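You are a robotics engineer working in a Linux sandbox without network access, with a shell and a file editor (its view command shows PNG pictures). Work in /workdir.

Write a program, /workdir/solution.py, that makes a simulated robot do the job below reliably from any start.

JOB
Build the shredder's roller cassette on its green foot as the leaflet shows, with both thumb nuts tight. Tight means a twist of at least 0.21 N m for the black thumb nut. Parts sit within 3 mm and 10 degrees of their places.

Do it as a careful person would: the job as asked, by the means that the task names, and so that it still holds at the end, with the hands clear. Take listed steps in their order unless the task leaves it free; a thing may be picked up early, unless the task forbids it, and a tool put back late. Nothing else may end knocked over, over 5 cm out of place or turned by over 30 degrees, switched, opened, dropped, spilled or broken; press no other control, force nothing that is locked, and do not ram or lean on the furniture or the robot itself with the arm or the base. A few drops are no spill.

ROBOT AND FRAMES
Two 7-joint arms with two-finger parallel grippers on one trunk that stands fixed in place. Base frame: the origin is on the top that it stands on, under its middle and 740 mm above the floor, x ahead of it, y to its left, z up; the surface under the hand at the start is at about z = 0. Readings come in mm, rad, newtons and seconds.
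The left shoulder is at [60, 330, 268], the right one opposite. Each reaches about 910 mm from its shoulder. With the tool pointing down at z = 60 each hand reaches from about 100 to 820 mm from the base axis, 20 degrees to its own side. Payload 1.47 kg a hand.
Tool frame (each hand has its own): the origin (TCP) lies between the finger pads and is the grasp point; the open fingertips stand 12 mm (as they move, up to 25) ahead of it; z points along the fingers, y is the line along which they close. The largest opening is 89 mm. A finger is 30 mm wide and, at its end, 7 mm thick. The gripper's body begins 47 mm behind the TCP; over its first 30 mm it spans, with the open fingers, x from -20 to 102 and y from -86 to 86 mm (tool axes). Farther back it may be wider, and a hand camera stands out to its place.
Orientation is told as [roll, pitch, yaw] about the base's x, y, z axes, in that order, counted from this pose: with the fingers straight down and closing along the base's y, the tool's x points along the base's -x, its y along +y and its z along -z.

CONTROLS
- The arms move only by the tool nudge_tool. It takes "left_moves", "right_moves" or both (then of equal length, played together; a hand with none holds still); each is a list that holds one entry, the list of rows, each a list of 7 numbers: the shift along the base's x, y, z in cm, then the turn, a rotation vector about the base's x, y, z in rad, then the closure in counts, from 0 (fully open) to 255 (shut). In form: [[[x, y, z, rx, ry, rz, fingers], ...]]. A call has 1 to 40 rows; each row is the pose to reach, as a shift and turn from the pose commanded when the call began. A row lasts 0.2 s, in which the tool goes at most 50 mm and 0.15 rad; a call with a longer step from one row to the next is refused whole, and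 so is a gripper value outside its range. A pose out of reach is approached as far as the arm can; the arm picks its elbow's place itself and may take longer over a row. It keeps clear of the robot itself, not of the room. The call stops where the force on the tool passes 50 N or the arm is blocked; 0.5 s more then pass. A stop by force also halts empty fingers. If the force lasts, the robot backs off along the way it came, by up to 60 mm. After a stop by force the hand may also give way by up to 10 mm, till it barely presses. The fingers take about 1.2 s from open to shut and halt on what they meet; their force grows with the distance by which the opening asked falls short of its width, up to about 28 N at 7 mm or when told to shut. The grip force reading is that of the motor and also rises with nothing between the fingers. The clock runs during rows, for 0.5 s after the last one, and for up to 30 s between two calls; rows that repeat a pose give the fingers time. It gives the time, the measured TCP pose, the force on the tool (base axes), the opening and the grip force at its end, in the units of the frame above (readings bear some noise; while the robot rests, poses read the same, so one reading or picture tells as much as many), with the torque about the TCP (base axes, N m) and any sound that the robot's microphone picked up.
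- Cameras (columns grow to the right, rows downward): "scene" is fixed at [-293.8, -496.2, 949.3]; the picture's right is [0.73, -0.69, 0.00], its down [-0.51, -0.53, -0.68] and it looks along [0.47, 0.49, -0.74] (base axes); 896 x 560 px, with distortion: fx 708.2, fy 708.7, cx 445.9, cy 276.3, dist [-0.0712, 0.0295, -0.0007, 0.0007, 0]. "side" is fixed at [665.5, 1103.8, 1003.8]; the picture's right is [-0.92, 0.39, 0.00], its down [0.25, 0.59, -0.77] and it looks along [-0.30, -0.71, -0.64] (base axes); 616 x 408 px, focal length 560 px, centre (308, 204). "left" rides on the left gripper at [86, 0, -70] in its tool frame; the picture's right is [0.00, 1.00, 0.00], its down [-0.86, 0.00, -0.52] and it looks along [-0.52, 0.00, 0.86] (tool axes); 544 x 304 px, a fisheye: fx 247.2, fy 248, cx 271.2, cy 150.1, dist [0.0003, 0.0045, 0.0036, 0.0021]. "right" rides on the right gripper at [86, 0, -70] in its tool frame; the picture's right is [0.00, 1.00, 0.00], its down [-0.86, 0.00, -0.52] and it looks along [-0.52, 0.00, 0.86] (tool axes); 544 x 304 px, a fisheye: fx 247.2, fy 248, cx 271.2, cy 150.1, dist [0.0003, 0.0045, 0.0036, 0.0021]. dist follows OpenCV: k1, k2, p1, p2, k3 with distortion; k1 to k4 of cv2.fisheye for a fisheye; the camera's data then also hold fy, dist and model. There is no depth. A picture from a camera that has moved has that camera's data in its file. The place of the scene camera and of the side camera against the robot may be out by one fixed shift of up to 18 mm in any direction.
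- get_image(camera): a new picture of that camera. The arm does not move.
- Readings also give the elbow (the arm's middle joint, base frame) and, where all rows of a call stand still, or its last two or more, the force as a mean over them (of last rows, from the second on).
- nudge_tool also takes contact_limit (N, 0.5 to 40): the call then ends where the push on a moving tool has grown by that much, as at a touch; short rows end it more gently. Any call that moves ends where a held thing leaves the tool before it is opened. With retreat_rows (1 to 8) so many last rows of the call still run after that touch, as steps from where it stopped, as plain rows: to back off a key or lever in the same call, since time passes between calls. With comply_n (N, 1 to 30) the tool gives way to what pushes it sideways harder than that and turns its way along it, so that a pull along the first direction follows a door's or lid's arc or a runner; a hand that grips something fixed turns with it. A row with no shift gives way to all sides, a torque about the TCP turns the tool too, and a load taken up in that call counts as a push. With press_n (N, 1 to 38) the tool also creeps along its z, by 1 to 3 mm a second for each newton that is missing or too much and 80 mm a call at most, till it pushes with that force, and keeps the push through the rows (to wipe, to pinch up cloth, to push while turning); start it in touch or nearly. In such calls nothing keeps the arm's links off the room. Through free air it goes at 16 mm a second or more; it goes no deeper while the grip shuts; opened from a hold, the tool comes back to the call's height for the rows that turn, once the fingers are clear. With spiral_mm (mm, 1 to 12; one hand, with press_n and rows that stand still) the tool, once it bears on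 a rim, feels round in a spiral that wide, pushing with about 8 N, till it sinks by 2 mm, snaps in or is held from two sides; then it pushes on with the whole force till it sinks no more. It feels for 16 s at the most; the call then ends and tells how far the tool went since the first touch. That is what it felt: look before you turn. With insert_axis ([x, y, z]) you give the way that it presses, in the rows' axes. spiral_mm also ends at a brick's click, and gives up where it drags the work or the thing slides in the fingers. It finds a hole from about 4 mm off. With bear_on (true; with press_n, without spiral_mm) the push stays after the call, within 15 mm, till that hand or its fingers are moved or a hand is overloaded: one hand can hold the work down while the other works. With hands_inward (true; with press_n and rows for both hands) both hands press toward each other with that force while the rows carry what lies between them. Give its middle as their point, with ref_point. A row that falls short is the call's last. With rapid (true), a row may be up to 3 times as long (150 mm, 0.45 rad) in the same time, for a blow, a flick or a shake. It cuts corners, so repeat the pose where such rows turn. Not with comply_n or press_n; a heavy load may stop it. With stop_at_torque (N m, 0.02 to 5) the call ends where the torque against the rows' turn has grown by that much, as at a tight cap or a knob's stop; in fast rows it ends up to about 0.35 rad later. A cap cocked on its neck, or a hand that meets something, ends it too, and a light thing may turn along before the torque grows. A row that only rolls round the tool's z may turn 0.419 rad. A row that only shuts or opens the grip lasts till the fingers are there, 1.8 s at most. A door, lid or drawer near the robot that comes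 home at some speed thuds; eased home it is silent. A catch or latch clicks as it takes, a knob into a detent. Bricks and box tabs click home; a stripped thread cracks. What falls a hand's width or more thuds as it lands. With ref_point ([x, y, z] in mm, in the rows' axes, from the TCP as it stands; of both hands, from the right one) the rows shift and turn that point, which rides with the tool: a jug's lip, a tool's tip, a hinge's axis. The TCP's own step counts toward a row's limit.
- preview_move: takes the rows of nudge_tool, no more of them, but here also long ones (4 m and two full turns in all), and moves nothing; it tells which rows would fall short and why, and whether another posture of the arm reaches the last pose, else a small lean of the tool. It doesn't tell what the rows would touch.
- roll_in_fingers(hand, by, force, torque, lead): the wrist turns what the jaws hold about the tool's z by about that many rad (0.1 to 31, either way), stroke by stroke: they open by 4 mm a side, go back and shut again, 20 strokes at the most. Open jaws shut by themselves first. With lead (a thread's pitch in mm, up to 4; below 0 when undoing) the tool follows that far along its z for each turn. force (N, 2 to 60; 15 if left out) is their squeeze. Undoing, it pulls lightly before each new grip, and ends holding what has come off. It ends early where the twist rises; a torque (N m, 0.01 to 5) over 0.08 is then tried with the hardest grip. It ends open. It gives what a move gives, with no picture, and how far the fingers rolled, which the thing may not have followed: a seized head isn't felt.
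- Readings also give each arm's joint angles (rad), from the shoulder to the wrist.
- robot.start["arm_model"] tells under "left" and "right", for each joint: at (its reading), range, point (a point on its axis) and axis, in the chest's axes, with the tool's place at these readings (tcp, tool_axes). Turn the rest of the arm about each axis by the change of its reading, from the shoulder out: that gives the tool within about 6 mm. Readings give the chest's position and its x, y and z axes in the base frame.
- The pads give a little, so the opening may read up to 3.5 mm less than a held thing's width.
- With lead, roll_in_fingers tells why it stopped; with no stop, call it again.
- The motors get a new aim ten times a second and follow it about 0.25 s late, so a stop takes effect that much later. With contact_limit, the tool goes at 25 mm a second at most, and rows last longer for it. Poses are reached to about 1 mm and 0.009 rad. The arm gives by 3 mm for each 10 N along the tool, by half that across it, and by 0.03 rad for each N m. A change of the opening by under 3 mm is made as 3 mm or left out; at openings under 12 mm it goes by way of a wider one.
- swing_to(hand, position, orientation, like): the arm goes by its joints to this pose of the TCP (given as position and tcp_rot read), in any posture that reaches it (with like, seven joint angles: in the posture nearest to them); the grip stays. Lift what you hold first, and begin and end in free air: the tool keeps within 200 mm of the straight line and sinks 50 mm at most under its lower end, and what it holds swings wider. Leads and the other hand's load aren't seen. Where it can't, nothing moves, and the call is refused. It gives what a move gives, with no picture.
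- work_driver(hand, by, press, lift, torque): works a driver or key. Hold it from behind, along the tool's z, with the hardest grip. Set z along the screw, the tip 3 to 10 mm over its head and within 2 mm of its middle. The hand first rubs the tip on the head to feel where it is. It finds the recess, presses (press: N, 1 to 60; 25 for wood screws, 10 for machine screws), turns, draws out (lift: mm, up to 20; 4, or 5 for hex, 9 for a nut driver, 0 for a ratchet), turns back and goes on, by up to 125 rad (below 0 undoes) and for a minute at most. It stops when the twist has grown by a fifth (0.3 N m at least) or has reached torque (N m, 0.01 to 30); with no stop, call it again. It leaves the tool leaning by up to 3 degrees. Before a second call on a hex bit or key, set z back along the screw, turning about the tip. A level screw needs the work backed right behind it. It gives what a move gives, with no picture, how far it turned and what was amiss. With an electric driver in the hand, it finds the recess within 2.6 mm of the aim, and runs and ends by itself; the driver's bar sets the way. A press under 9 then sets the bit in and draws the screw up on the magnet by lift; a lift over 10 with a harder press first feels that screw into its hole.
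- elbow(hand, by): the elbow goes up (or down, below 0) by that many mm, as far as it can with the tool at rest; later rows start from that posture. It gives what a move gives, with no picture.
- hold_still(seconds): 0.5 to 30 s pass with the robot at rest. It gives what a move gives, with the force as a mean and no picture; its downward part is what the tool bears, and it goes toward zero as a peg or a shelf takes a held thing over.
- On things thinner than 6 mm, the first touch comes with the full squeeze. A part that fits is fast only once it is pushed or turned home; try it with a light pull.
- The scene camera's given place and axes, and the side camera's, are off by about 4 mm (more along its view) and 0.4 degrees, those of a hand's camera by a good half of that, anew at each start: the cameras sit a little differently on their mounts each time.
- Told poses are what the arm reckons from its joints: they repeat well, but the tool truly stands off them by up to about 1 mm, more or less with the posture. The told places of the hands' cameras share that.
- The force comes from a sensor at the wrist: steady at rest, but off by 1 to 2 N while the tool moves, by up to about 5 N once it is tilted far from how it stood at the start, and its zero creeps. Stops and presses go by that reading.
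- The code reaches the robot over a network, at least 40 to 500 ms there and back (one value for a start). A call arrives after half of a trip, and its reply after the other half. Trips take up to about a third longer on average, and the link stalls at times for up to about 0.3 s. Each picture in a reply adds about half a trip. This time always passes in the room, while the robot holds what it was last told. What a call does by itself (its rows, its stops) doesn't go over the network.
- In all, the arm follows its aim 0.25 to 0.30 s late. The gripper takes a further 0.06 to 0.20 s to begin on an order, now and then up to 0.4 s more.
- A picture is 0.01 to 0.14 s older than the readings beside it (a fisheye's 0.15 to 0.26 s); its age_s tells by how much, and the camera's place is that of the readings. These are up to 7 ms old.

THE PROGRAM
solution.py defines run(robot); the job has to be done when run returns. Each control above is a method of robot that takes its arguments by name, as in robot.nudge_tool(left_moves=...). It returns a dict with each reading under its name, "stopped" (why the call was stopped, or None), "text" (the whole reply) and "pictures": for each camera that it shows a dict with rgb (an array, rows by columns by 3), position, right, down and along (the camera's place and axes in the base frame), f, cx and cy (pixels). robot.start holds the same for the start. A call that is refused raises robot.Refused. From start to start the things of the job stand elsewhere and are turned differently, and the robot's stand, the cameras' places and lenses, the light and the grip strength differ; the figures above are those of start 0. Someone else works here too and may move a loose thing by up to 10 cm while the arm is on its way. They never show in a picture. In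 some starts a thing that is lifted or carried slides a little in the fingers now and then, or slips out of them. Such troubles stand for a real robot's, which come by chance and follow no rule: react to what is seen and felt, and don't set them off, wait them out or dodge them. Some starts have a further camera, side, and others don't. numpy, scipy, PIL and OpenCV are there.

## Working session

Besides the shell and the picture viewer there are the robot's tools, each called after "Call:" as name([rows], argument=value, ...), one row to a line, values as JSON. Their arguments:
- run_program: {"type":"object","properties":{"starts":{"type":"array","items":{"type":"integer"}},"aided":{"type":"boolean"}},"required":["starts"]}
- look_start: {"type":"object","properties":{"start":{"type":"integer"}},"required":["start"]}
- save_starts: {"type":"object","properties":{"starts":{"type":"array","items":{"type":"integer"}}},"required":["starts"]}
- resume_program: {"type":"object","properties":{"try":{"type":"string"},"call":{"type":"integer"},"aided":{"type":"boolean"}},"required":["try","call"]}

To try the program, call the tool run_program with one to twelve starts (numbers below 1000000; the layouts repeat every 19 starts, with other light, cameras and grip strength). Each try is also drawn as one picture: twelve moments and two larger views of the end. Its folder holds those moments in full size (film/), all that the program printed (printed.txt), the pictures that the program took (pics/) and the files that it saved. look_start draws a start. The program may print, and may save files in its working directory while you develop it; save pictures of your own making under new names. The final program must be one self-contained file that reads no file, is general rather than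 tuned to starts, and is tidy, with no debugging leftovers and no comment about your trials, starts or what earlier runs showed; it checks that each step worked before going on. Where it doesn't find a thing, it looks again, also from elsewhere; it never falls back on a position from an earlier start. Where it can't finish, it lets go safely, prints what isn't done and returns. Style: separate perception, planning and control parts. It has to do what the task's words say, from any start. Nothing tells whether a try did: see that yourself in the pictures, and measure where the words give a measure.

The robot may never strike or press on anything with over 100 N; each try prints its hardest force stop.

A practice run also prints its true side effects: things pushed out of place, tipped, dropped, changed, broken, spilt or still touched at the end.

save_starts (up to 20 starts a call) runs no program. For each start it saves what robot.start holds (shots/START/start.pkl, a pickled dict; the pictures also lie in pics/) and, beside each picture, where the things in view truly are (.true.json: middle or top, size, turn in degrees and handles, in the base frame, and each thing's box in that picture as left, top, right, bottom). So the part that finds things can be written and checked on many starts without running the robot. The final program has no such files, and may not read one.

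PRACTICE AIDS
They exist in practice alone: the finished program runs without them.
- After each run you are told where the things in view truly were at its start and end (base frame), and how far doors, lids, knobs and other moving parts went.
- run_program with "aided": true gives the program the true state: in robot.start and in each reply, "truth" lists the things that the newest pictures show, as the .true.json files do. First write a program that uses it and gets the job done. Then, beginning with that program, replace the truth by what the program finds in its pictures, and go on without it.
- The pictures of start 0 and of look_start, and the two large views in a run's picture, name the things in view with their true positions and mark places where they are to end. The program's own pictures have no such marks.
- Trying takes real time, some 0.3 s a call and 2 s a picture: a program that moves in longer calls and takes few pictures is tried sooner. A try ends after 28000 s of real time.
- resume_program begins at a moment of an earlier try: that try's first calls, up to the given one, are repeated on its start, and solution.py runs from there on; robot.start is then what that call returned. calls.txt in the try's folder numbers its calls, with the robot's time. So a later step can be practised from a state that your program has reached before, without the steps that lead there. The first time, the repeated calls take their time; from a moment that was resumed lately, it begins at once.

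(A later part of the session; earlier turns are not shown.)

View /workdir/tmp/a.png

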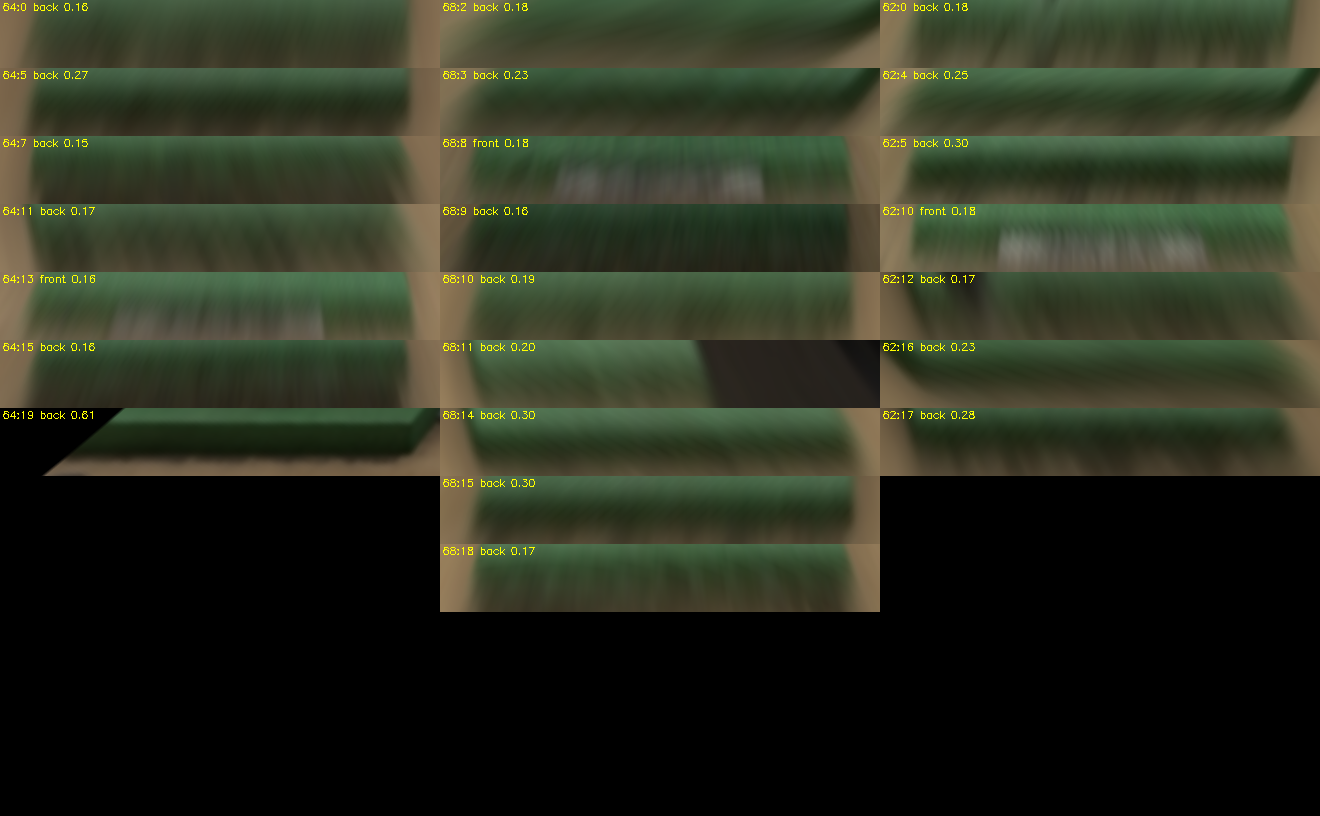

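```bash
cd /workdir; wc -l src/*; cat src/0_head.py; cat src/6_job.py
```

```text
  172 src/0_head.py
  143 src/1_picture.py
  170 src/2_fit.py
  341 src/3_find.py
  306 src/4_plan.py
  209 src/5_control.py
  514 src/6_job.py
 1855 total
"""Builds the shredder's roller cassette on its green foot, as the leaflet shows.

The file has four parts: perception (pictures to poses), planning (poses to grasps and
paths), control (the arms) and the job, which strings them together. Units are mm, rad and N.
"""
import copy
from collections import namedtuple
from contextlib import contextmanager
from dataclasses import dataclass
from functools import cache, cached_property, partial
from itertools import chain, islice, product

import cv2
import numpy as np
from scipy import ndimage
from scipy.spatial.transform import Rotation

deg = np.radians

# ------------------------------------------------------------------ the parts and the leaflet

# Colours are flags: a middling grey counts both as bright and as black.
UNSEEN, WOOD, BRIGHT, BLACK, BLUE, GREEN, BRONZE, OTHER = 0, 1, 2, 4, 8, 16, 32, 64

# width is the size across the jaws; a kind with a length is a flat bar along its own y, with
# bores for the shafts and holes for the posts; below its waist a kind has only a narrower neck.
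Kind = namedtuple("Kind", "name colour width height bore waist neck length hole hexagon", defaults=(0, 0, 0, 0, False))
GEAR = Kind("gear", BRIGHT, 48.4, 12, 12.9, hexagon=True)
RING = Kind("ring", BRIGHT, 55, 11, 13.5, hexagon=True)
SPACER = Kind("spacer", BLUE, 29.3, 11, 14.9)
BUSH = Kind("bush", BRONZE, 23.4, 18, 10.7, waist=9, neck=16)
NUT = Kind("thumb nut", BLACK, 28.5, 17.7, 9.4, waist=7, neck=17)
COVER = Kind("gear cover", BLACK, 54, 8, 16, length=180, hole=15)
PLATE = Kind("end plate", GREEN, 50, 10, 16.5, length=180, hole=9.5)
FOOT = Kind("foot", GREEN, 78.8, 18, 0, length=188.8)
DISCS, BARS = (GEAR, RING, SPACER, BUSH, NUT), (COVER, PLATE)

# The foot's frame: x runs away from the label, y to the left as seen from the label's side.
FOOT_HALF = np.array([39.4, 94.4])
FOOT_TOP = 18
SHAFT_Y, SHAFT_TOP = 22, 117.5
POST_Y, POST_TOP = 75, 121
HEXAGON_TOP = 95
PINS = [(SHAFT_Y, 4.9, SHAFT_TOP), (POST_Y, 3.9, POST_TOP)]

# A seat: where along the foot a part goes, the height of its underside, and its turn there.
Seat = namedtuple("Seat", "kind y z turn")


def leaflet():
    """The seats in the order of the leaflet's steps."""
    flats = {SHAFT_Y: deg(30), -SHAFT_Y: deg(40)}
    seats = [Seat(GEAR, y, FOOT_TOP, flats[y]) for y in (SHAFT_Y, -SHAFT_Y)]
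    seats.append(Seat(COVER, 0, 31, 0))
    for layer in range(5):
        y, z = SHAFT_Y * (-1) ** layer, 39 + RING.height * layer
        seats += [Seat(RING, y, z, flats[y]), Seat(SPACER, -y, z, 0)]
    seats.append(Seat(PLATE, 0, 96, 0))
    seats += [Seat(BUSH, y, 97, 0) for y in (SHAFT_Y, -SHAFT_Y)]
    return seats + [Seat(NUT, y, 106, 0) for y in (POST_Y, -POST_Y)]


# ------------------------------------------------------------------ the robot and its ways

BASES = {"left": (60.0, 330.0), "right": (60.0, -330.0)}
FULL_OPENING = 88.7
SHOULDER_Z, WRIST_LENGTH, REACH = 268, 247, 760
USUAL_JOINTS = (-0.4, 0, 2, 0, 1.5, 0)
TOOL_DOWN = np.diag([-1.0, 1.0, -1.0])
MOUNT_DOUBT = np.array([5, 5, 5, 1, 1, 1])
# The gripper's body and its camera: from and to along the tool's x, half-width, start behind the TCP.
HAND_BLOCKS = [(-22, 22, 52, 47), (-40, 40, 52, 65), (-58, -30, 18, 75), (20, 112, 25, 62), (100, 130, 25, 90),
               (-50, 50, 50, 170)]
# The middles of balls that cover the hand, and how far they keep from those of the other arm.
HAND_BALLS = np.array([(0, 35, -25), (0, -35, -25), (75, 0, -85), (0, 0, -90), (0, 0, -170), (0, 0, -250)])
ARMS_APART = 155

# An upright body: its middle, yaw and half-sizes, the radius that rounds it off, and its top.
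Body = namedtuple("Body", "x y yaw half_x half_y rounding top")
STAND = [Body(*base, 0, 0, 0, radius, top) for base in BASES.values() for radius, top in ((65, 13), (56, 330))] + [
    Body(0, 0, 0, 0, 0, 50, 125), Body(-15, 0, 0, 90, 28, 0, 125), Body(-100, 0, 0, 100, 0, 30, np.inf)]

STEP, TURN_STEP = 44, 0.135     # the most that a row shifts and turns the hand
CARRY_Z = 165                   # the TCP's height at which the fingers pass over the pins
OVER_PARTS = 32                 # the height at which a load passes over the loose parts
LOWEST_OVER_PINS = 77           # the TCP's height at which the gripper's body still clears them
TALL = 290                      # nothing that stands on the bench is taken to be taller
HOVER = 62                      # how far before its grasp the hand looks at a part
TOUCH = 8                       # the push that counts as meeting something
SEATED = 3.5                    # a part seen no higher than this above its seat sits on it
PLAIN = 0.7                     # the share of a part's edges that one picture has to bear out for that
STROKE = 4.8                    # one turn of the wrist on a nut
TILT_RANGE = (-0.6, 0.9)        # how far the hand can tilt with its fingertips on the bench
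ASTRIDE = 24                    # the opening at which the fingers pass on both sides of a post
TIGHT = 0.21                    # N m

# ------------------------------------------------------------------ geometry

# A pose of a hand: the TCP, the yaw, and the tilt about the closing line (camera up is positive).
Pose = namedtuple("Pose", "x y z yaw tilt")
# A place of a thing: x, y and z of its underside, its yaw, and its lean about the base's x and y.
X, Y, Z, YAW, LEAN_X, LEAN_Y = np.eye(6)


def wrap(angle, period=2 * np.pi):
    return (angle + period / 2) % period - period / 2


def heading(angle):
    return np.stack([np.cos(angle), np.sin(angle)], -1)


def apart(first, second, axes=2):
    return np.linalg.norm(np.subtract(first[:axes], second[:axes]))


def tool_axes(pose):
    return TOOL_DOWN @ Rotation.from_euler("yz", [pose[4], pose[3]]).as_matrix().T


def from_tool(points, pose):
    return points @ tool_axes(pose) + pose[:3]


def to_tool(points, pose):
    return (points - pose[:3]) @ tool_axes(pose).T


def box_distance(points, box):
    """The level distance from points to a box given by its middle, yaw and half-sizes."""
    local = (points - np.array(box[:2])) @ heading(box[2] + np.array([0, np.pi / 2])).T
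    return np.linalg.norm(np.maximum(abs(local) - box[3:5], 0), axis=-1)


def turn_of(places):
    places = np.asarray(places, float)
    return (Rotation.from_rotvec(places[..., [4, 5, 3]] * (1, 1, 0))
            * Rotation.from_rotvec(places[..., [4, 5, 3]] * (0, 0, 1))).as_matrix()


def blocks_of(kind, place):
    """Points on the edges of the one or two convex blocks that make up a thing at this place."""
    plan = heading(deg(np.arange(0, 360, 15)))
    if kind.length:
        plan = plan / abs(plan).max(1, keepdims=True) * (1, kind.length / kind.width)
    sizes = [(kind.width, kind.waist, kind.height), (kind.neck, 0, kind.waist)][:1 + bool(kind.waist)]
    blocks = [[(*point * width / 2, z) for z in ends for point in plan] for width, *ends in sizes]
    return np.array(blocks) @ turn_of(place).T + place[:3]


def body_of(kind, place):
    points = np.vstack(blocks_of(kind, place))
    size = (kind.width / 2, kind.length / 2, 0) if kind.length else (0, 0, kind.width / 2)
    return Body(*points.mean(0)[:2], place[3], *size, points[:, 2].max())


def seat_place(foot, seat):
    return foot + np.array([*seat.y * heading(foot[3] + np.pi / 2), seat.z, seat.turn, 0, 0])


def fingertip(opening):
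    """How far ahead of the TCP the fingertips stand at this opening."""
    return np.sqrt(55 ** 2 - (opening / 2 - 8.9) ** 2) - 30.04


def finger_outline(opening):
    """Corners (y, z) of one finger and of its linkage in the tool frame, and their half-widths."""
    y, z = opening / 2, fingertip(opening)
    knee = (55.7 + 0.34 * opening, -36 - 0.36 * opening)
    return [([(y, z), (y + 7, z), (y + 7, z - 12), (y, z - 12)], 16),
            ([(y, z - 9), (y + 13, z - 9), (y + 14, z - 50), (y, z - 50)], 16),
            ([(y + 6, z - 36), (y + 24, z - 38), knee, (knee[0], knee[1] - 16), (20, -60)], 13)]
# ================================================================== THE JOB

class Job:
    """Looks over the bench, then brings one part after the other to its seat."""

    def __init__(self, robot):
        self.link = Link(robot)
        self.arms = [Arm(self.link, side) for side in BASES]
        self.active = self.arms[0]
        self.bench = Bench()
        scene = Picture(robot.start["pictures"]["scene"])
        scene.sort_colours(scene.wood_tone())
        self.bench.note_wood(scene, doubt=30)
        for arm in self.arms:
            self.bench.note_wood(arm.picture(robot.start["pictures"][arm.side]))

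    # ---------------------------------------------------------------- getting about

    def other(self, arm):
        return self.arms[arm is self.arms[0]]

    def can_go(self, arm, way):
        return keeps_apart(way, self.other(arm)) and arm.can_follow(way)

    def go(self, arm, goal):
        way = route(Room(self.bench), arm, goal)
        if not keeps_apart(way, self.other(arm)):
            raise Mishap(f"the other arm is in the way of the {arm.side} hand")
        arm.travel(way)

    def descend(self, arm, goal):
        """Goes above a pose and feels its way down to it."""
        self.go(arm, raised(goal, CARRY_Z))
        if arm.feel_to(goal):
            raise Mishap(f"the {arm.side} hand met something on its way down")

    def try_going(self, arm, goal, margin=30):
        """Goes to a pose high above the bench unless that is out of reach or near a wall; tells which."""
        room = Room(self.bench)
        way = route(room, arm, goal)
        high = way[way[:, 2] > goal.z - 15]
        if room.clearance(high[len(high) // 3:], arm.shape) < margin or not self.can_go(arm, way):
            return False
        arm.travel(way)
        return True

    def carry(self, arm, ways):
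        """Follows the first of these ways that the arm can."""
        for way in ways:
            if self.can_go(arm, way):
                note("  carry", len(way), way[len(way) // 3, 2])  #D
                return arm.travel(way)
        raise Mishap(f"there is no way for the {arm.load.kind.name}")

    def park(self, arm):
        """Moves a hand as far to its own side as the room allows."""
        for bearing, radius in product(deg(np.arange(55, -45, -12)), (380, 290)):
            arm.parked = arm.parked or self.try_going(arm, arm.lookout(arm.sign * bearing, radius, 400, 0.1))
        note("  parked", arm.side, arm.parked, np.array(arm.pose[:2]))  #D

    def hand_over_to(self, arm):
        """Makes this arm the one at work, with the other one out of its way."""
        self.active.unflip()
        if not self.other(arm).parked:
            self.active = self.other(arm)
            self.park(self.active)
        self.active = arm

    # ---------------------------------------------------------------- looking

    def look(self, arm):
        picture = arm.look()
        self.bench.note_wood(picture)
        self.bench.note_parts(picture)
        return picture

    def survey(self, arm, radius):
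        """Pictures of the bench from around this arm's base, outward first and then inward."""
        for bearing, tilt in [*product((-20, 15, 50), [0.65]), *product((50, 15, -20, -55), [0.1]), (-55, 0.65)]:
            self.hand_over_to(arm)
            if self.try_going(arm, arm.lookout(arm.sign * deg(bearing), radius, 345, tilt)):
                yield self.look(arm)

    def nearest_arm(self, spot):
        """The arm that gets to a spot most easily, with the other one out of its way."""
        arm = min(self.arms, key=lambda arm: abs(apart(arm.base, spot) - 380) - 100 * (arm is self.active))
        self.hand_over_to(arm)
        return arm

    def look_around(self, spot):
        """Pictures that look down on a spot from both sides of it."""
        arm = self.nearest_arm(spot)
        bearing, radius = polar(arm.base, spot)
        for side in (-1, 1):
            for aside, z, nearer in product((0.15, 0.5, 0.85), (260, 345), (0, 70, 140)):
                goal = arm.lookout(bearing + side * aside, np.clip(radius, 290, 560) - nearer, z, 0.1)
                if self.try_going(arm, goal):
                    yield self.look(arm)
                    break

    def circle(self, arm, spot):
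        """Close pictures of a spot with the wrist at several yaws."""
        bearing, radius = polar(arm.base, spot)
        bearing = np.clip(bearing, -1.4, 1.4)
        above = arm.base + np.clip(radius, 220, 660) * heading(bearing)
        return [arm.look() for twist in deg([60, 130, 200, 270])
                if self.try_going(arm, Pose(*above, CARRY_Z + 10, bearing + arm.sign * twist, 0), margin=10)]

    def examine(self, kind, spots):
        """Looks closely at one spot after the other until one shows a stray part; tells whether one did."""
        for spot in spots[:4]:
            pictures = self.circle(self.nearest_arm(spot), spot)
            if len(pictures) > 1 and self.bench.note_stray(pictures, kind, spot):
                note("  STRAY", kind.name, self.bench.loose[-1].place)  #D
                return True
        return False

    def track_down(self, kind, spot):
        """Finds a part that was missed, lost or let go near a spot, however it lies now."""
        spots = self.bench.suspects(list(self.look_around(spot)), kind)
        spots += [self.bench.foot] if apart(spot, self.bench.foot) < 220 else []
        self.examine(kind, sorted(spots, key=lambda near: apart(near, spot) + 150 * (near is self.bench.foot)))

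    def gauge(self, arm):
        """Measures the foot, and this hand's camera against it, with the wrist at several yaws."""
        foot, pictures = self.bench.foot, []
        for twist in (200, 130, 60, 270):
            self.go(arm, Pose(*foot[:2], CARRY_Z + 10, polar(arm.base, foot)[0] + arm.sign * deg(twist), 0))
            pictures.append(arm.look())
        foot, mount, agreement = calibrate(pictures, foot)
        note("gauge", arm.side, foot[:2], np.degrees(foot[3]), mount, agreement)  #D
        if agreement < 0.6:
            raise Mishap("the foot could not be measured")
        arm.foot, arm.mount = foot, mount
        self.bench.note_foot(foot)
        for picture in pictures:
            self.bench.note_wood(picture.remounted(arm.mount))
            self.bench.note_parts(picture.remounted(arm.mount))

    def get_to_know(self, arm):
        """Surveys the bench with this arm, anew from other places until the foot is found and measured."""
        for radius in (400, 320, 480):
            try:
                feet = [foot for foot in map(find_foot, self.survey(arm, radius)) if foot is not None]
                if self.other(arm).foot is None:
                    if not feet:
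                        raise Mishap("the foot is not in sight")
                    self.bench.note_foot(min(feet, key=lambda foot: sum(apart(foot, other) for other in feet)))
< truncated lines 330-398 >
...arm)
            seen = [near for near in self.bench.parts(kind) if near.flat and apart(near.place, part.place) < 14]
            place = fit_on_bench(picture, kind, seen[0].place)[0] if seen else None
            if place is None:
                raise Mishap(f"the {kind.name} is no longer where it was")
            part, aimed = seen[0], grasp.pose
            part.place = place
            grasp = best_grasp(Room(self.bench, without=part), arm, part, like=aimed)
            if grasp is None:
                raise Mishap(f"there is no room around the {kind.name}")
            note("  closer", place, np.array(grasp.pose), grasp.opening, grasp.cost)  #D
            if apart(grasp.pose, aimed) < 12 and abs(grasp.pose.yaw - aimed.yaw) < 0.4:
                return part, grasp
        raise Mishap(f"the {kind.name} could not be measured")

    def grip(self, grasp, kind, place):
        """Comes down on a part and grips it."""
        arm = grasp.arm
        arm.opening = grasp.opening
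        arm.travel(line(arm.pose, backed(grasp.pose, 35)))
        arm.settle(backed(grasp.pose, 35))
        arm.feel_to(grasp.pose)
        if arm.pose.z > grasp.pose.z + 2.5:
            raise Mishap(f"the fingers did not get down to the {kind.name}")
        arm.fingers(kind.width - 10)
        note("  grip", arm.read("opening"), arm.read("gripper_force"), np.subtract(arm.pose, grasp.pose))  #D
        if not arm.holds(kind):
            raise Mishap(f"the fingers missed the {kind.name}")
        arm.load = Load(kind, arm.pose, place)
        arm.load.aside = 0

    def set_down(self, arm):
        """Puts the load on a free stretch of the bench, and gives the part as it should lie there."""
        self.carry(arm, ways_to_bench(Room(self.bench), arm))
        arm.feel_to(arm.pose._replace(z=-arm.load.rise - 3), 4)
        part = Part(arm.load.kind, arm.load.place(arm.pose) * (1, 1, 0, 1, 0, 0), 300, 2)
        self.bench.loose.append(part)
        arm.let_go(12)
        arm.travel(line(arm.pose, backed(arm.pose, 35)))
        return part

    def take(self, kind):
        """Gets a part of this kind squarely into a hand, by way of a free spot if it lies awkwardly."""
        for _ in range(6):
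            part, grasp = self.choose(kind)
            try:
                part, grasp = self.close_in(part, grasp)
                self.grip(grasp, kind, part.place)
            except Mishap:
                grasp.arm.failed_grasps.append(grasp.pose)
                self.bench.doubt(kind, part.place)
                raise
            self.bench.loose.remove(part)
            if grasp.down_at is None:
                return grasp.arm
            if part.flat:
                self.set_down(grasp.arm).certain = True
            else:
                note("  righting", np.array(grasp.pose), grasp.down_at, grasp.cost)  #D
                grasp.arm.load.carry_at(grasp.down_at)
                self.track_down(kind, self.set_down(grasp.arm).place)
        raise Mishap(f"the {kind.name} could not be taken squarely")

    # ---------------------------------------------------------------- seating a part

    def measure_load(self, arm):
        """Measures where the load sits in the fingers; gives the height of its underside."""
        kind, pose = arm.load.kind, arm.pose
        place = fit_in_hand(arm.look(), kind, arm.load.place(pose), pose.yaw) if arm.holds(kind) else None
        if place is None:
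            raise Mishap(f"the {kind.name} is no longer in the hand as it was")
        arm.load = Load(kind, pose, place)
        return place[2]

    def thread_on(self, arm, seat):
        """Carries the load to its pins and threads it on."""
        top = POST_TOP if seat.kind.length or seat.kind is NUT else SHAFT_TOP
        self.carry(arm, ways_to_pins(Room(self.bench), arm, pose_over(arm, seat, POST_TOP + 12)))
        for _ in range(3):
            self.measure_load(arm)
            arm.settle(pose_over(arm, seat, POST_TOP + 5))
            if not arm.feel_to(pose_over(arm, seat, top - 9), TOUCH / 2, slow_at=[top - arm.load.rise]):
                return
            note("  at top", arm.underside)  #D
            if arm.underside > top - 5:
                arm.feel_for_hole()
            if arm.underside < top - 16 or arm.underside < top - 4 and self.measure_load(arm) < top - 4:
                return
            arm.travel(line(arm.pose, pose_over(arm, seat, POST_TOP + 12)))
        raise Mishap(f"the {seat.kind.name} does not go onto its pins")

    def lead_down(self, arm, seat):
        """Takes the load down its pins as far as the hand can go. The cover would jam if let go early."""
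        goal = arm.pose._replace(z=max(seat.z + 1 - arm.load.rise, LOWEST_OVER_PINS))
        if arm.pose.z > goal.z and arm.feel_to(goal, slow_at=[HEXAGON_TOP - arm.load.rise]) and seat.kind is COVER:
            arm.feel_for_hole()
        note("  lowered", arm.underside, np.subtract(arm.pose, goal))  #D

    def inspect(self, arm, seat):
        """The place of a part in this seat or above it, or None. Unless it plainly sits there, more views decide."""
        home = seat_place(arm.foot, seat)
        yaw = arm.foot[3] + np.pi if seat.kind.length else arm.seat_yaw
        self.go(arm, arm.wound(Pose(*home[:2], CARRY_Z + 10, yaw, 0)))
        pictures = [self.look(arm)]
        place, agreement = fit_on_pins(pictures, arm.foot, seat)
        if agreement < PLAIN or place[2] > seat.z + SEATED:
            place, agreement = fit_on_pins(pictures + self.circle(arm, home), arm.foot, seat)
        return place if agreement > 0.5 else None

    def grip_on_pins(self, arm, seat, place):
        pose = grasp_pose(seat.kind, place, arm.seat_yaw)
        self.grip(Grasp(arm, pose, round(seat.kind.width + 12), None, 0), seat.kind, place)

    def touch(self, poses_for, opening, limit, part=None):
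        """Brings the fingertips of either hand down on the work at one of several poses; gives that arm."""
        room = Room(self.bench, without=part)
        options = [(arm.strain(pose) + 1.5 * (arm is not self.active), arm, pose) for arm in self.arms
                   for pose in poses_for(arm) if room.clearance([pose], hand_points(opening)) > 0]
        for _, arm, pose in sorted(options, key=lambda option: option[0]):
            self.hand_over_to(arm)
            above = pose._replace(z=pose.z + 28)
            if self.can_go(arm, [*route(room, arm, above), pose]):
                arm.opening = opening
                with arm.attempt(pose):
                    self.go(arm, above)
                    arm.settle(above)
                    arm.feel_to(pose, limit)
                note("  touched", arm.side, np.array(pose), np.subtract(arm.pose, pose), arm.read("contact_force"))  #D
                return arm
        raise Mishap("the part that hangs on the pins cannot be reached")

    def graze(self, part, side):
        """Turns a round part on its shaft, as far as its play goes, by a light push on its rim; gives the arm."""
        arm = self.touch(partial(grazing_poses, part=part, side=side), 0, TOUCH, part)
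        inward = np.r_[arm.foot[:2] - part.place[:2], 0, 0, 0] / SHAFT_Y
        start = arm.pose  #D
        arm.feel_to(Pose(*arm.pose + 19 * inward), TOUCH, slow_at=[arm.pose.z])
        note("  grazed", apart(arm.pose, start), arm.read("contact_force"))  #D
        arm.travel(line(arm.pose, arm.pose - 2 * inward))
        return arm

    def help_down(self, seat, place, turn):
        """Helps a part that hangs above its seat.

        A bar has jammed askew and is pressed level. A round part is gripped and turned or felt into
        place; too far down for that, it is grazed. A gear on its mate's teeth drops as the mate turns.
        """
        arm = self.active
        if seat.kind.length:
            arm = self.touch(partial(pressing_poses, seat=seat, place=place), ASTRIDE, 2 * TOUCH)
        elif grasp_pose(seat.kind, place, 0).z < LOWEST_OVER_PINS:
            mate = self.bench.built.get(leaflet()[0]) if seat.kind is GEAR else None
            on_mate = mate is not None and abs(place[2] - seat.z - GEAR.height) < SEATED
            arm = self.graze(mate if on_mate else Part(seat.kind, place), turn)
        else:
            self.grip_on_pins(arm, seat, place)
            return arm.twist(turn, 0.05) if seat.kind.hexagon else arm.feel_for_hole()
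        arm.travel(line(arm.pose, raised(arm.pose, CARRY_Z)))
        arm.opening = FULL_OPENING

    def work_down(self, seat):
        """Lets the load down, and helps it on for as long as it is seen to hang above its seat."""
        for turn in deg([7, -14, 21, -28, 35, -42, 50, -25]):
            arm = self.active
            if arm.load:
                self.lead_down(arm, seat)
                arm.let_go(8)
            place = self.inspect(arm, seat)
            if place is None:
                raise Mishap(f"the {seat.kind.name} is not on its pins")
            if place[2] < seat.z + SEATED:
                return
            note("HANGS", place[2] - seat.z)  #D
            self.help_down(seat, place, turn)
        raise Mishap(f"the {seat.kind.name} does not go down to its seat")

    def wind_back(self, arm, seat, angle):
        """Lets go of the nut, turns the wrist to this angle before the middle of its range and grips again."""
        stud = seat_place(arm.foot, seat)
        arm.let_go(10)
        goal = Pose(*stud[:2], max(arm.pose.z, seat.z + 4 + fingertip(NUT.width)), arm.middle_yaw(stud) + angle, 0)
        arm.travel(line(arm.pose, arm.pose._replace(yaw=goal.yaw), turn_step=0.38))
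        arm.settle(goal)
        unloaded = arm.read("torque")[2]
        arm.fingers(0)
        if not arm.holds(NUT):
            raise Mishap("the thumb nut left its stud")
        return unloaded

    def screw_down(self, arm, seat):
        """Runs the held nut down its stud, stroke by stroke, until it meets the end plate."""
        arm.fingers(0)
        for _ in range(16):
            home = arm.twist(arm.pose.yaw - arm.middle_yaw(arm.pose) + STROKE / 2, 0.2, press_n=3, stop_at_torque=0.1)
            note("  stroke", home, arm.pose.z)  #D
            if home:
                return
            self.wind_back(arm, seat, STROKE / 2)
        raise Mishap("the thumb nut does not run down")

    def tighten(self, arm, seat):
        """Turns the nut on slowly until the wrist feels the twist. It aims high, and lower if the pads slip."""
        for aim in TIGHT + np.array([0.09, 0.06, 0.04, 0.04, 0.03, 0.03, 0.02, 0.02, 0.01, 0.01]):
            unloaded = self.wind_back(arm, seat, 1)
            reached = arm.twist(1.9, 0.05, stop_at_torque=max(0.05, float(aim + unloaded - arm.read("torque")[2])))
            note("  twist", aim, reached, unloaded, arm.read("gripper_force"))  #D
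            if reached:
                break
        arm.let_go(10)
        place = self.inspect(arm, seat)
        if not reached or place is None or place[2] > seat.z + SEATED:
            raise Mishap("the thumb nut is not tight on the end plate")
        print(f"A thumb nut is tightened to {aim:.2f} N m.")

    # ---------------------------------------------------------------- the whole

    def come_clear(self, arm):
        """Lifts the hand clear. What it holds stays on the pins if it is on them, or else goes on the bench."""
        if arm.load and arm.holds(arm.load.kind):
            if not self.bench.is_taken(np.array(arm.pose)):
                self.set_down(arm)
            elif arm.underside > SHAFT_TOP - 2:
                arm.travel(line(arm.pose, raised(arm.pose, POST_TOP + 14 - arm.load.rise)))
                self.set_down(arm)
        arm.let_go(10)
        arm.travel(line(arm.pose, raised(arm.pose, CARRY_Z)))

    def take_stock(self, arm, seat, threaded):
        """After a mishap: looks at where it happened, and gives the place of a part on the seat's pins, if any."""
        spot = arm.pose
        self.come_clear(arm)
        place = self.inspect(arm, seat) if threaded or apart(spot, arm.foot) < 150 else None
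        if place is None:
            self.track_down(seat.kind, spot)
        return place

    def fill(self, seat, threaded=False):
        """Brings a part to this seat, again and again if need be, until it is seen to sit there."""
        for attempt in range(10):
            note("STEP", seat.kind.name, seat.y, seat.z, self.link.reading["time"])  #D
            try:
                place = self.take_stock(self.active, seat, threaded) if attempt or threaded else None
                if place is None:
                    self.thread_on(self.take(seat.kind), seat)
                elif seat.kind is NUT:
                    self.grip_on_pins(self.active, seat, place)
                threaded = True
                if seat.kind is NUT:
                    self.screw_down(self.active, seat)
                    self.tighten(self.active, seat)
                else:
                    self.work_down(seat)
                self.bench.built[seat] = Part(seat.kind, seat_place(self.active.foot, seat))
                return
            except Mishap as mishap:
                print(f"Trying again, as {mishap}.")
        raise Mishap(f"the {seat.kind.name} could not be seated")

    def review(self):
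        """Looks at the bushes again, which nothing holds down, and puts back any that has left its seat."""
        places = {seat: self.inspect(self.active, seat) for seat in self.bench.built if seat.kind is BUSH}
        empty = [seat for seat, place in places.items() if place is None or place[2] > seat.z + SEATED]
        for seat in empty:
            print("A bush has left its seat.")
            del self.bench.built[seat]
        for seat in empty:
            self.fill(seat, threaded=True)

    def build(self):
        for arm in self.arms:
            self.get_to_know(arm)
        for part in self.bench.loose:
            part.certain = part.sightings > 1
        note("KNOWN", [(p.kind.name, *p.place[:2].round().astype(int).tolist(), p.sightings) for p in self.bench.loose])  #D
        for seat in leaflet():
            self.fill(seat)
            if seat.kind is NUT:
                self.review()

    def stand_down(self):
        """Leaves both hands empty and clear of the work."""
        for step in (self.come_clear, self.park):
            try:
                step(self.active)
            except Mishap as mishap:
                print(f"The {self.active.side} hand may not be clear, as {mishap}.")


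def run(robot):
    job = Job(robot)
    try:
        job.build()
        print("The cassette is built and both thumb nuts are tight.")
    except Exception as trouble:  # whatever went wrong, the hands still have to let go
        note(traceback.format_exc())  #D
        missing = [seat.kind.name for seat in leaflet() if seat not in job.bench.built]
        print(f"Not done, as {trouble}. Still to be fitted: {', '.join(missing)}.")
    job.stand_down()
```

```bash
cd /workdir; sed -n 140,235p src/6_job.py
```

```text
    def get_to_know(self, arm):
        """Surveys the bench with this arm, anew from other places until the foot is found and measured."""
        for radius in (400, 320, 480):
            try:
                feet = [foot for foot in map(find_foot, self.survey(arm, radius)) if foot is not None]
                if self.other(arm).foot is None:
                    if not feet:
                        raise Mishap("the foot is not in sight")
                    self.bench.note_foot(min(feet, key=lambda foot: sum(apart(foot, other) for other in feet)))
                return self.gauge(arm)
            except Mishap as mishap:
                print(f"Looking again, as {mishap}.")
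        raise Mishap("the foot was not found")

    def confirm(self, kind):
        """Examines parts that were seen in passing, or else takes them as seen; tells whether there are any."""
        glimpsed = [part for part in self.bench.parts(kind, certain=False) if part.sightings > 1]
        if not self.examine(kind, [part.place for part in glimpsed]):
            for part in glimpsed:
                note("  TRUST", kind.name, part.place, part.sightings)  #D
                part.certain = True
        return bool(glimpsed)

    def search_for(self, kind):
        """Looks over the bench again, each time from other places, until one more such part shows."""
        if self.confirm(kind):
            return
        for radius, arm in product((380, 290, 490), (self.active, self.other(self.active))):
            pictures = list(self.survey(arm, radius))
            if self.confirm(kind) or self.examine(kind, self.bench.suspects(pictures, kind)):
                return
        self.examine(kind, [self.bench.foot])

    # ---------------------------------------------------------------- taking a part

    def best_choice(self, kind):
        """A part of this kind and a grasp for it that its arm can really get to, or None. Strays come first."""
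        rooms = [(part, Room(self.bench, without=part)) for part in self.bench.parts(kind)]
        for _ in range(12):
            failed = [pose for arm in self.arms for pose in arm.failed_grasps]
            options = [(grasp.cost + 1.5 * (arm is not self.active)
                        + (40 if part.flat else 20 * sum(apart(pose, part.place) < 40 for pose in failed)), part, grasp)
                       for (part, room), arm in product(rooms, self.arms) if (grasp := best_grasp(room, arm, part))]
            if not options:
                break
            _, part, grasp = min(options, key=lambda option: option[0])
            self.hand_over_to(grasp.arm)
            if self.can_go(grasp.arm, [*route(Room(self.bench), grasp.arm, backed(grasp.pose, HOVER)), grasp.pose]):
                return part, grasp
            grasp.arm.failed_grasps.append(grasp.pose)
            note("  unreachable", grasp.arm.side, np.array(grasp.pose))  #D
        return None

    def choose(self, kind):
        """The best choice; failing that, after a search; and last, feeling a little way into unseen space."""
        choice = self.best_choice(kind)
        if choice is None:
            self.search_for(kind)
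            choice = self.best_choice(kind)
        for margin in (25, 40, 55, 70):
            if choice is None:
                note("  margin", margin)  #D
                for part in self.bench.parts(kind):
                    self.bench.note_low(kind, part.place, margin)
                choice = self.best_choice(kind)
        if choice is None:
            raise Mishap(f"no {kind.name} is in sight and in reach")
        return choice

    def close_in(self, part, grasp):
        """Goes above a part and measures it there; gives the part and the grasp as they are now."""
        arm, kind = grasp.arm, part.kind
        arm.opening = grasp.opening
        for _ in range(3):
            self.descend(arm, backed(grasp.pose, HOVER))
            if not part.flat:
                return part, grasp
            picture = self.look(arm)
            seen = [near for near in self.bench.parts(kind) if near.flat and apart(near.place, part.place) < 14]
            place = fit_on_bench(picture, kind, seen[0].place)[0] if seen else None
            if place is None:
                raise Mishap(f"the {kind.name} is no longer where it was")
            part, aimed = seen[0], grasp.pose
            part.place = place
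            grasp = best_grasp(Room(self.bench, without=part), arm, part, like=aimed)
            if grasp is None:
                raise Mishap(f"there is no room around the {kind.name}")
            note("  closer", place, np.array(grasp.pose), grasp.opening, grasp.cost)  #D
            if apart(grasp.pose, aimed) < 12 and abs(grasp.pose.yaw - aimed.yaw) < 0.4:
                return part, grasp
        raise Mishap(f"the {kind.name} could not be measured")

    def grip(self, grasp, kind, place):
        """Comes down on a part and grips it."""
        arm = grasp.arm
        arm.opening = grasp.opening
```

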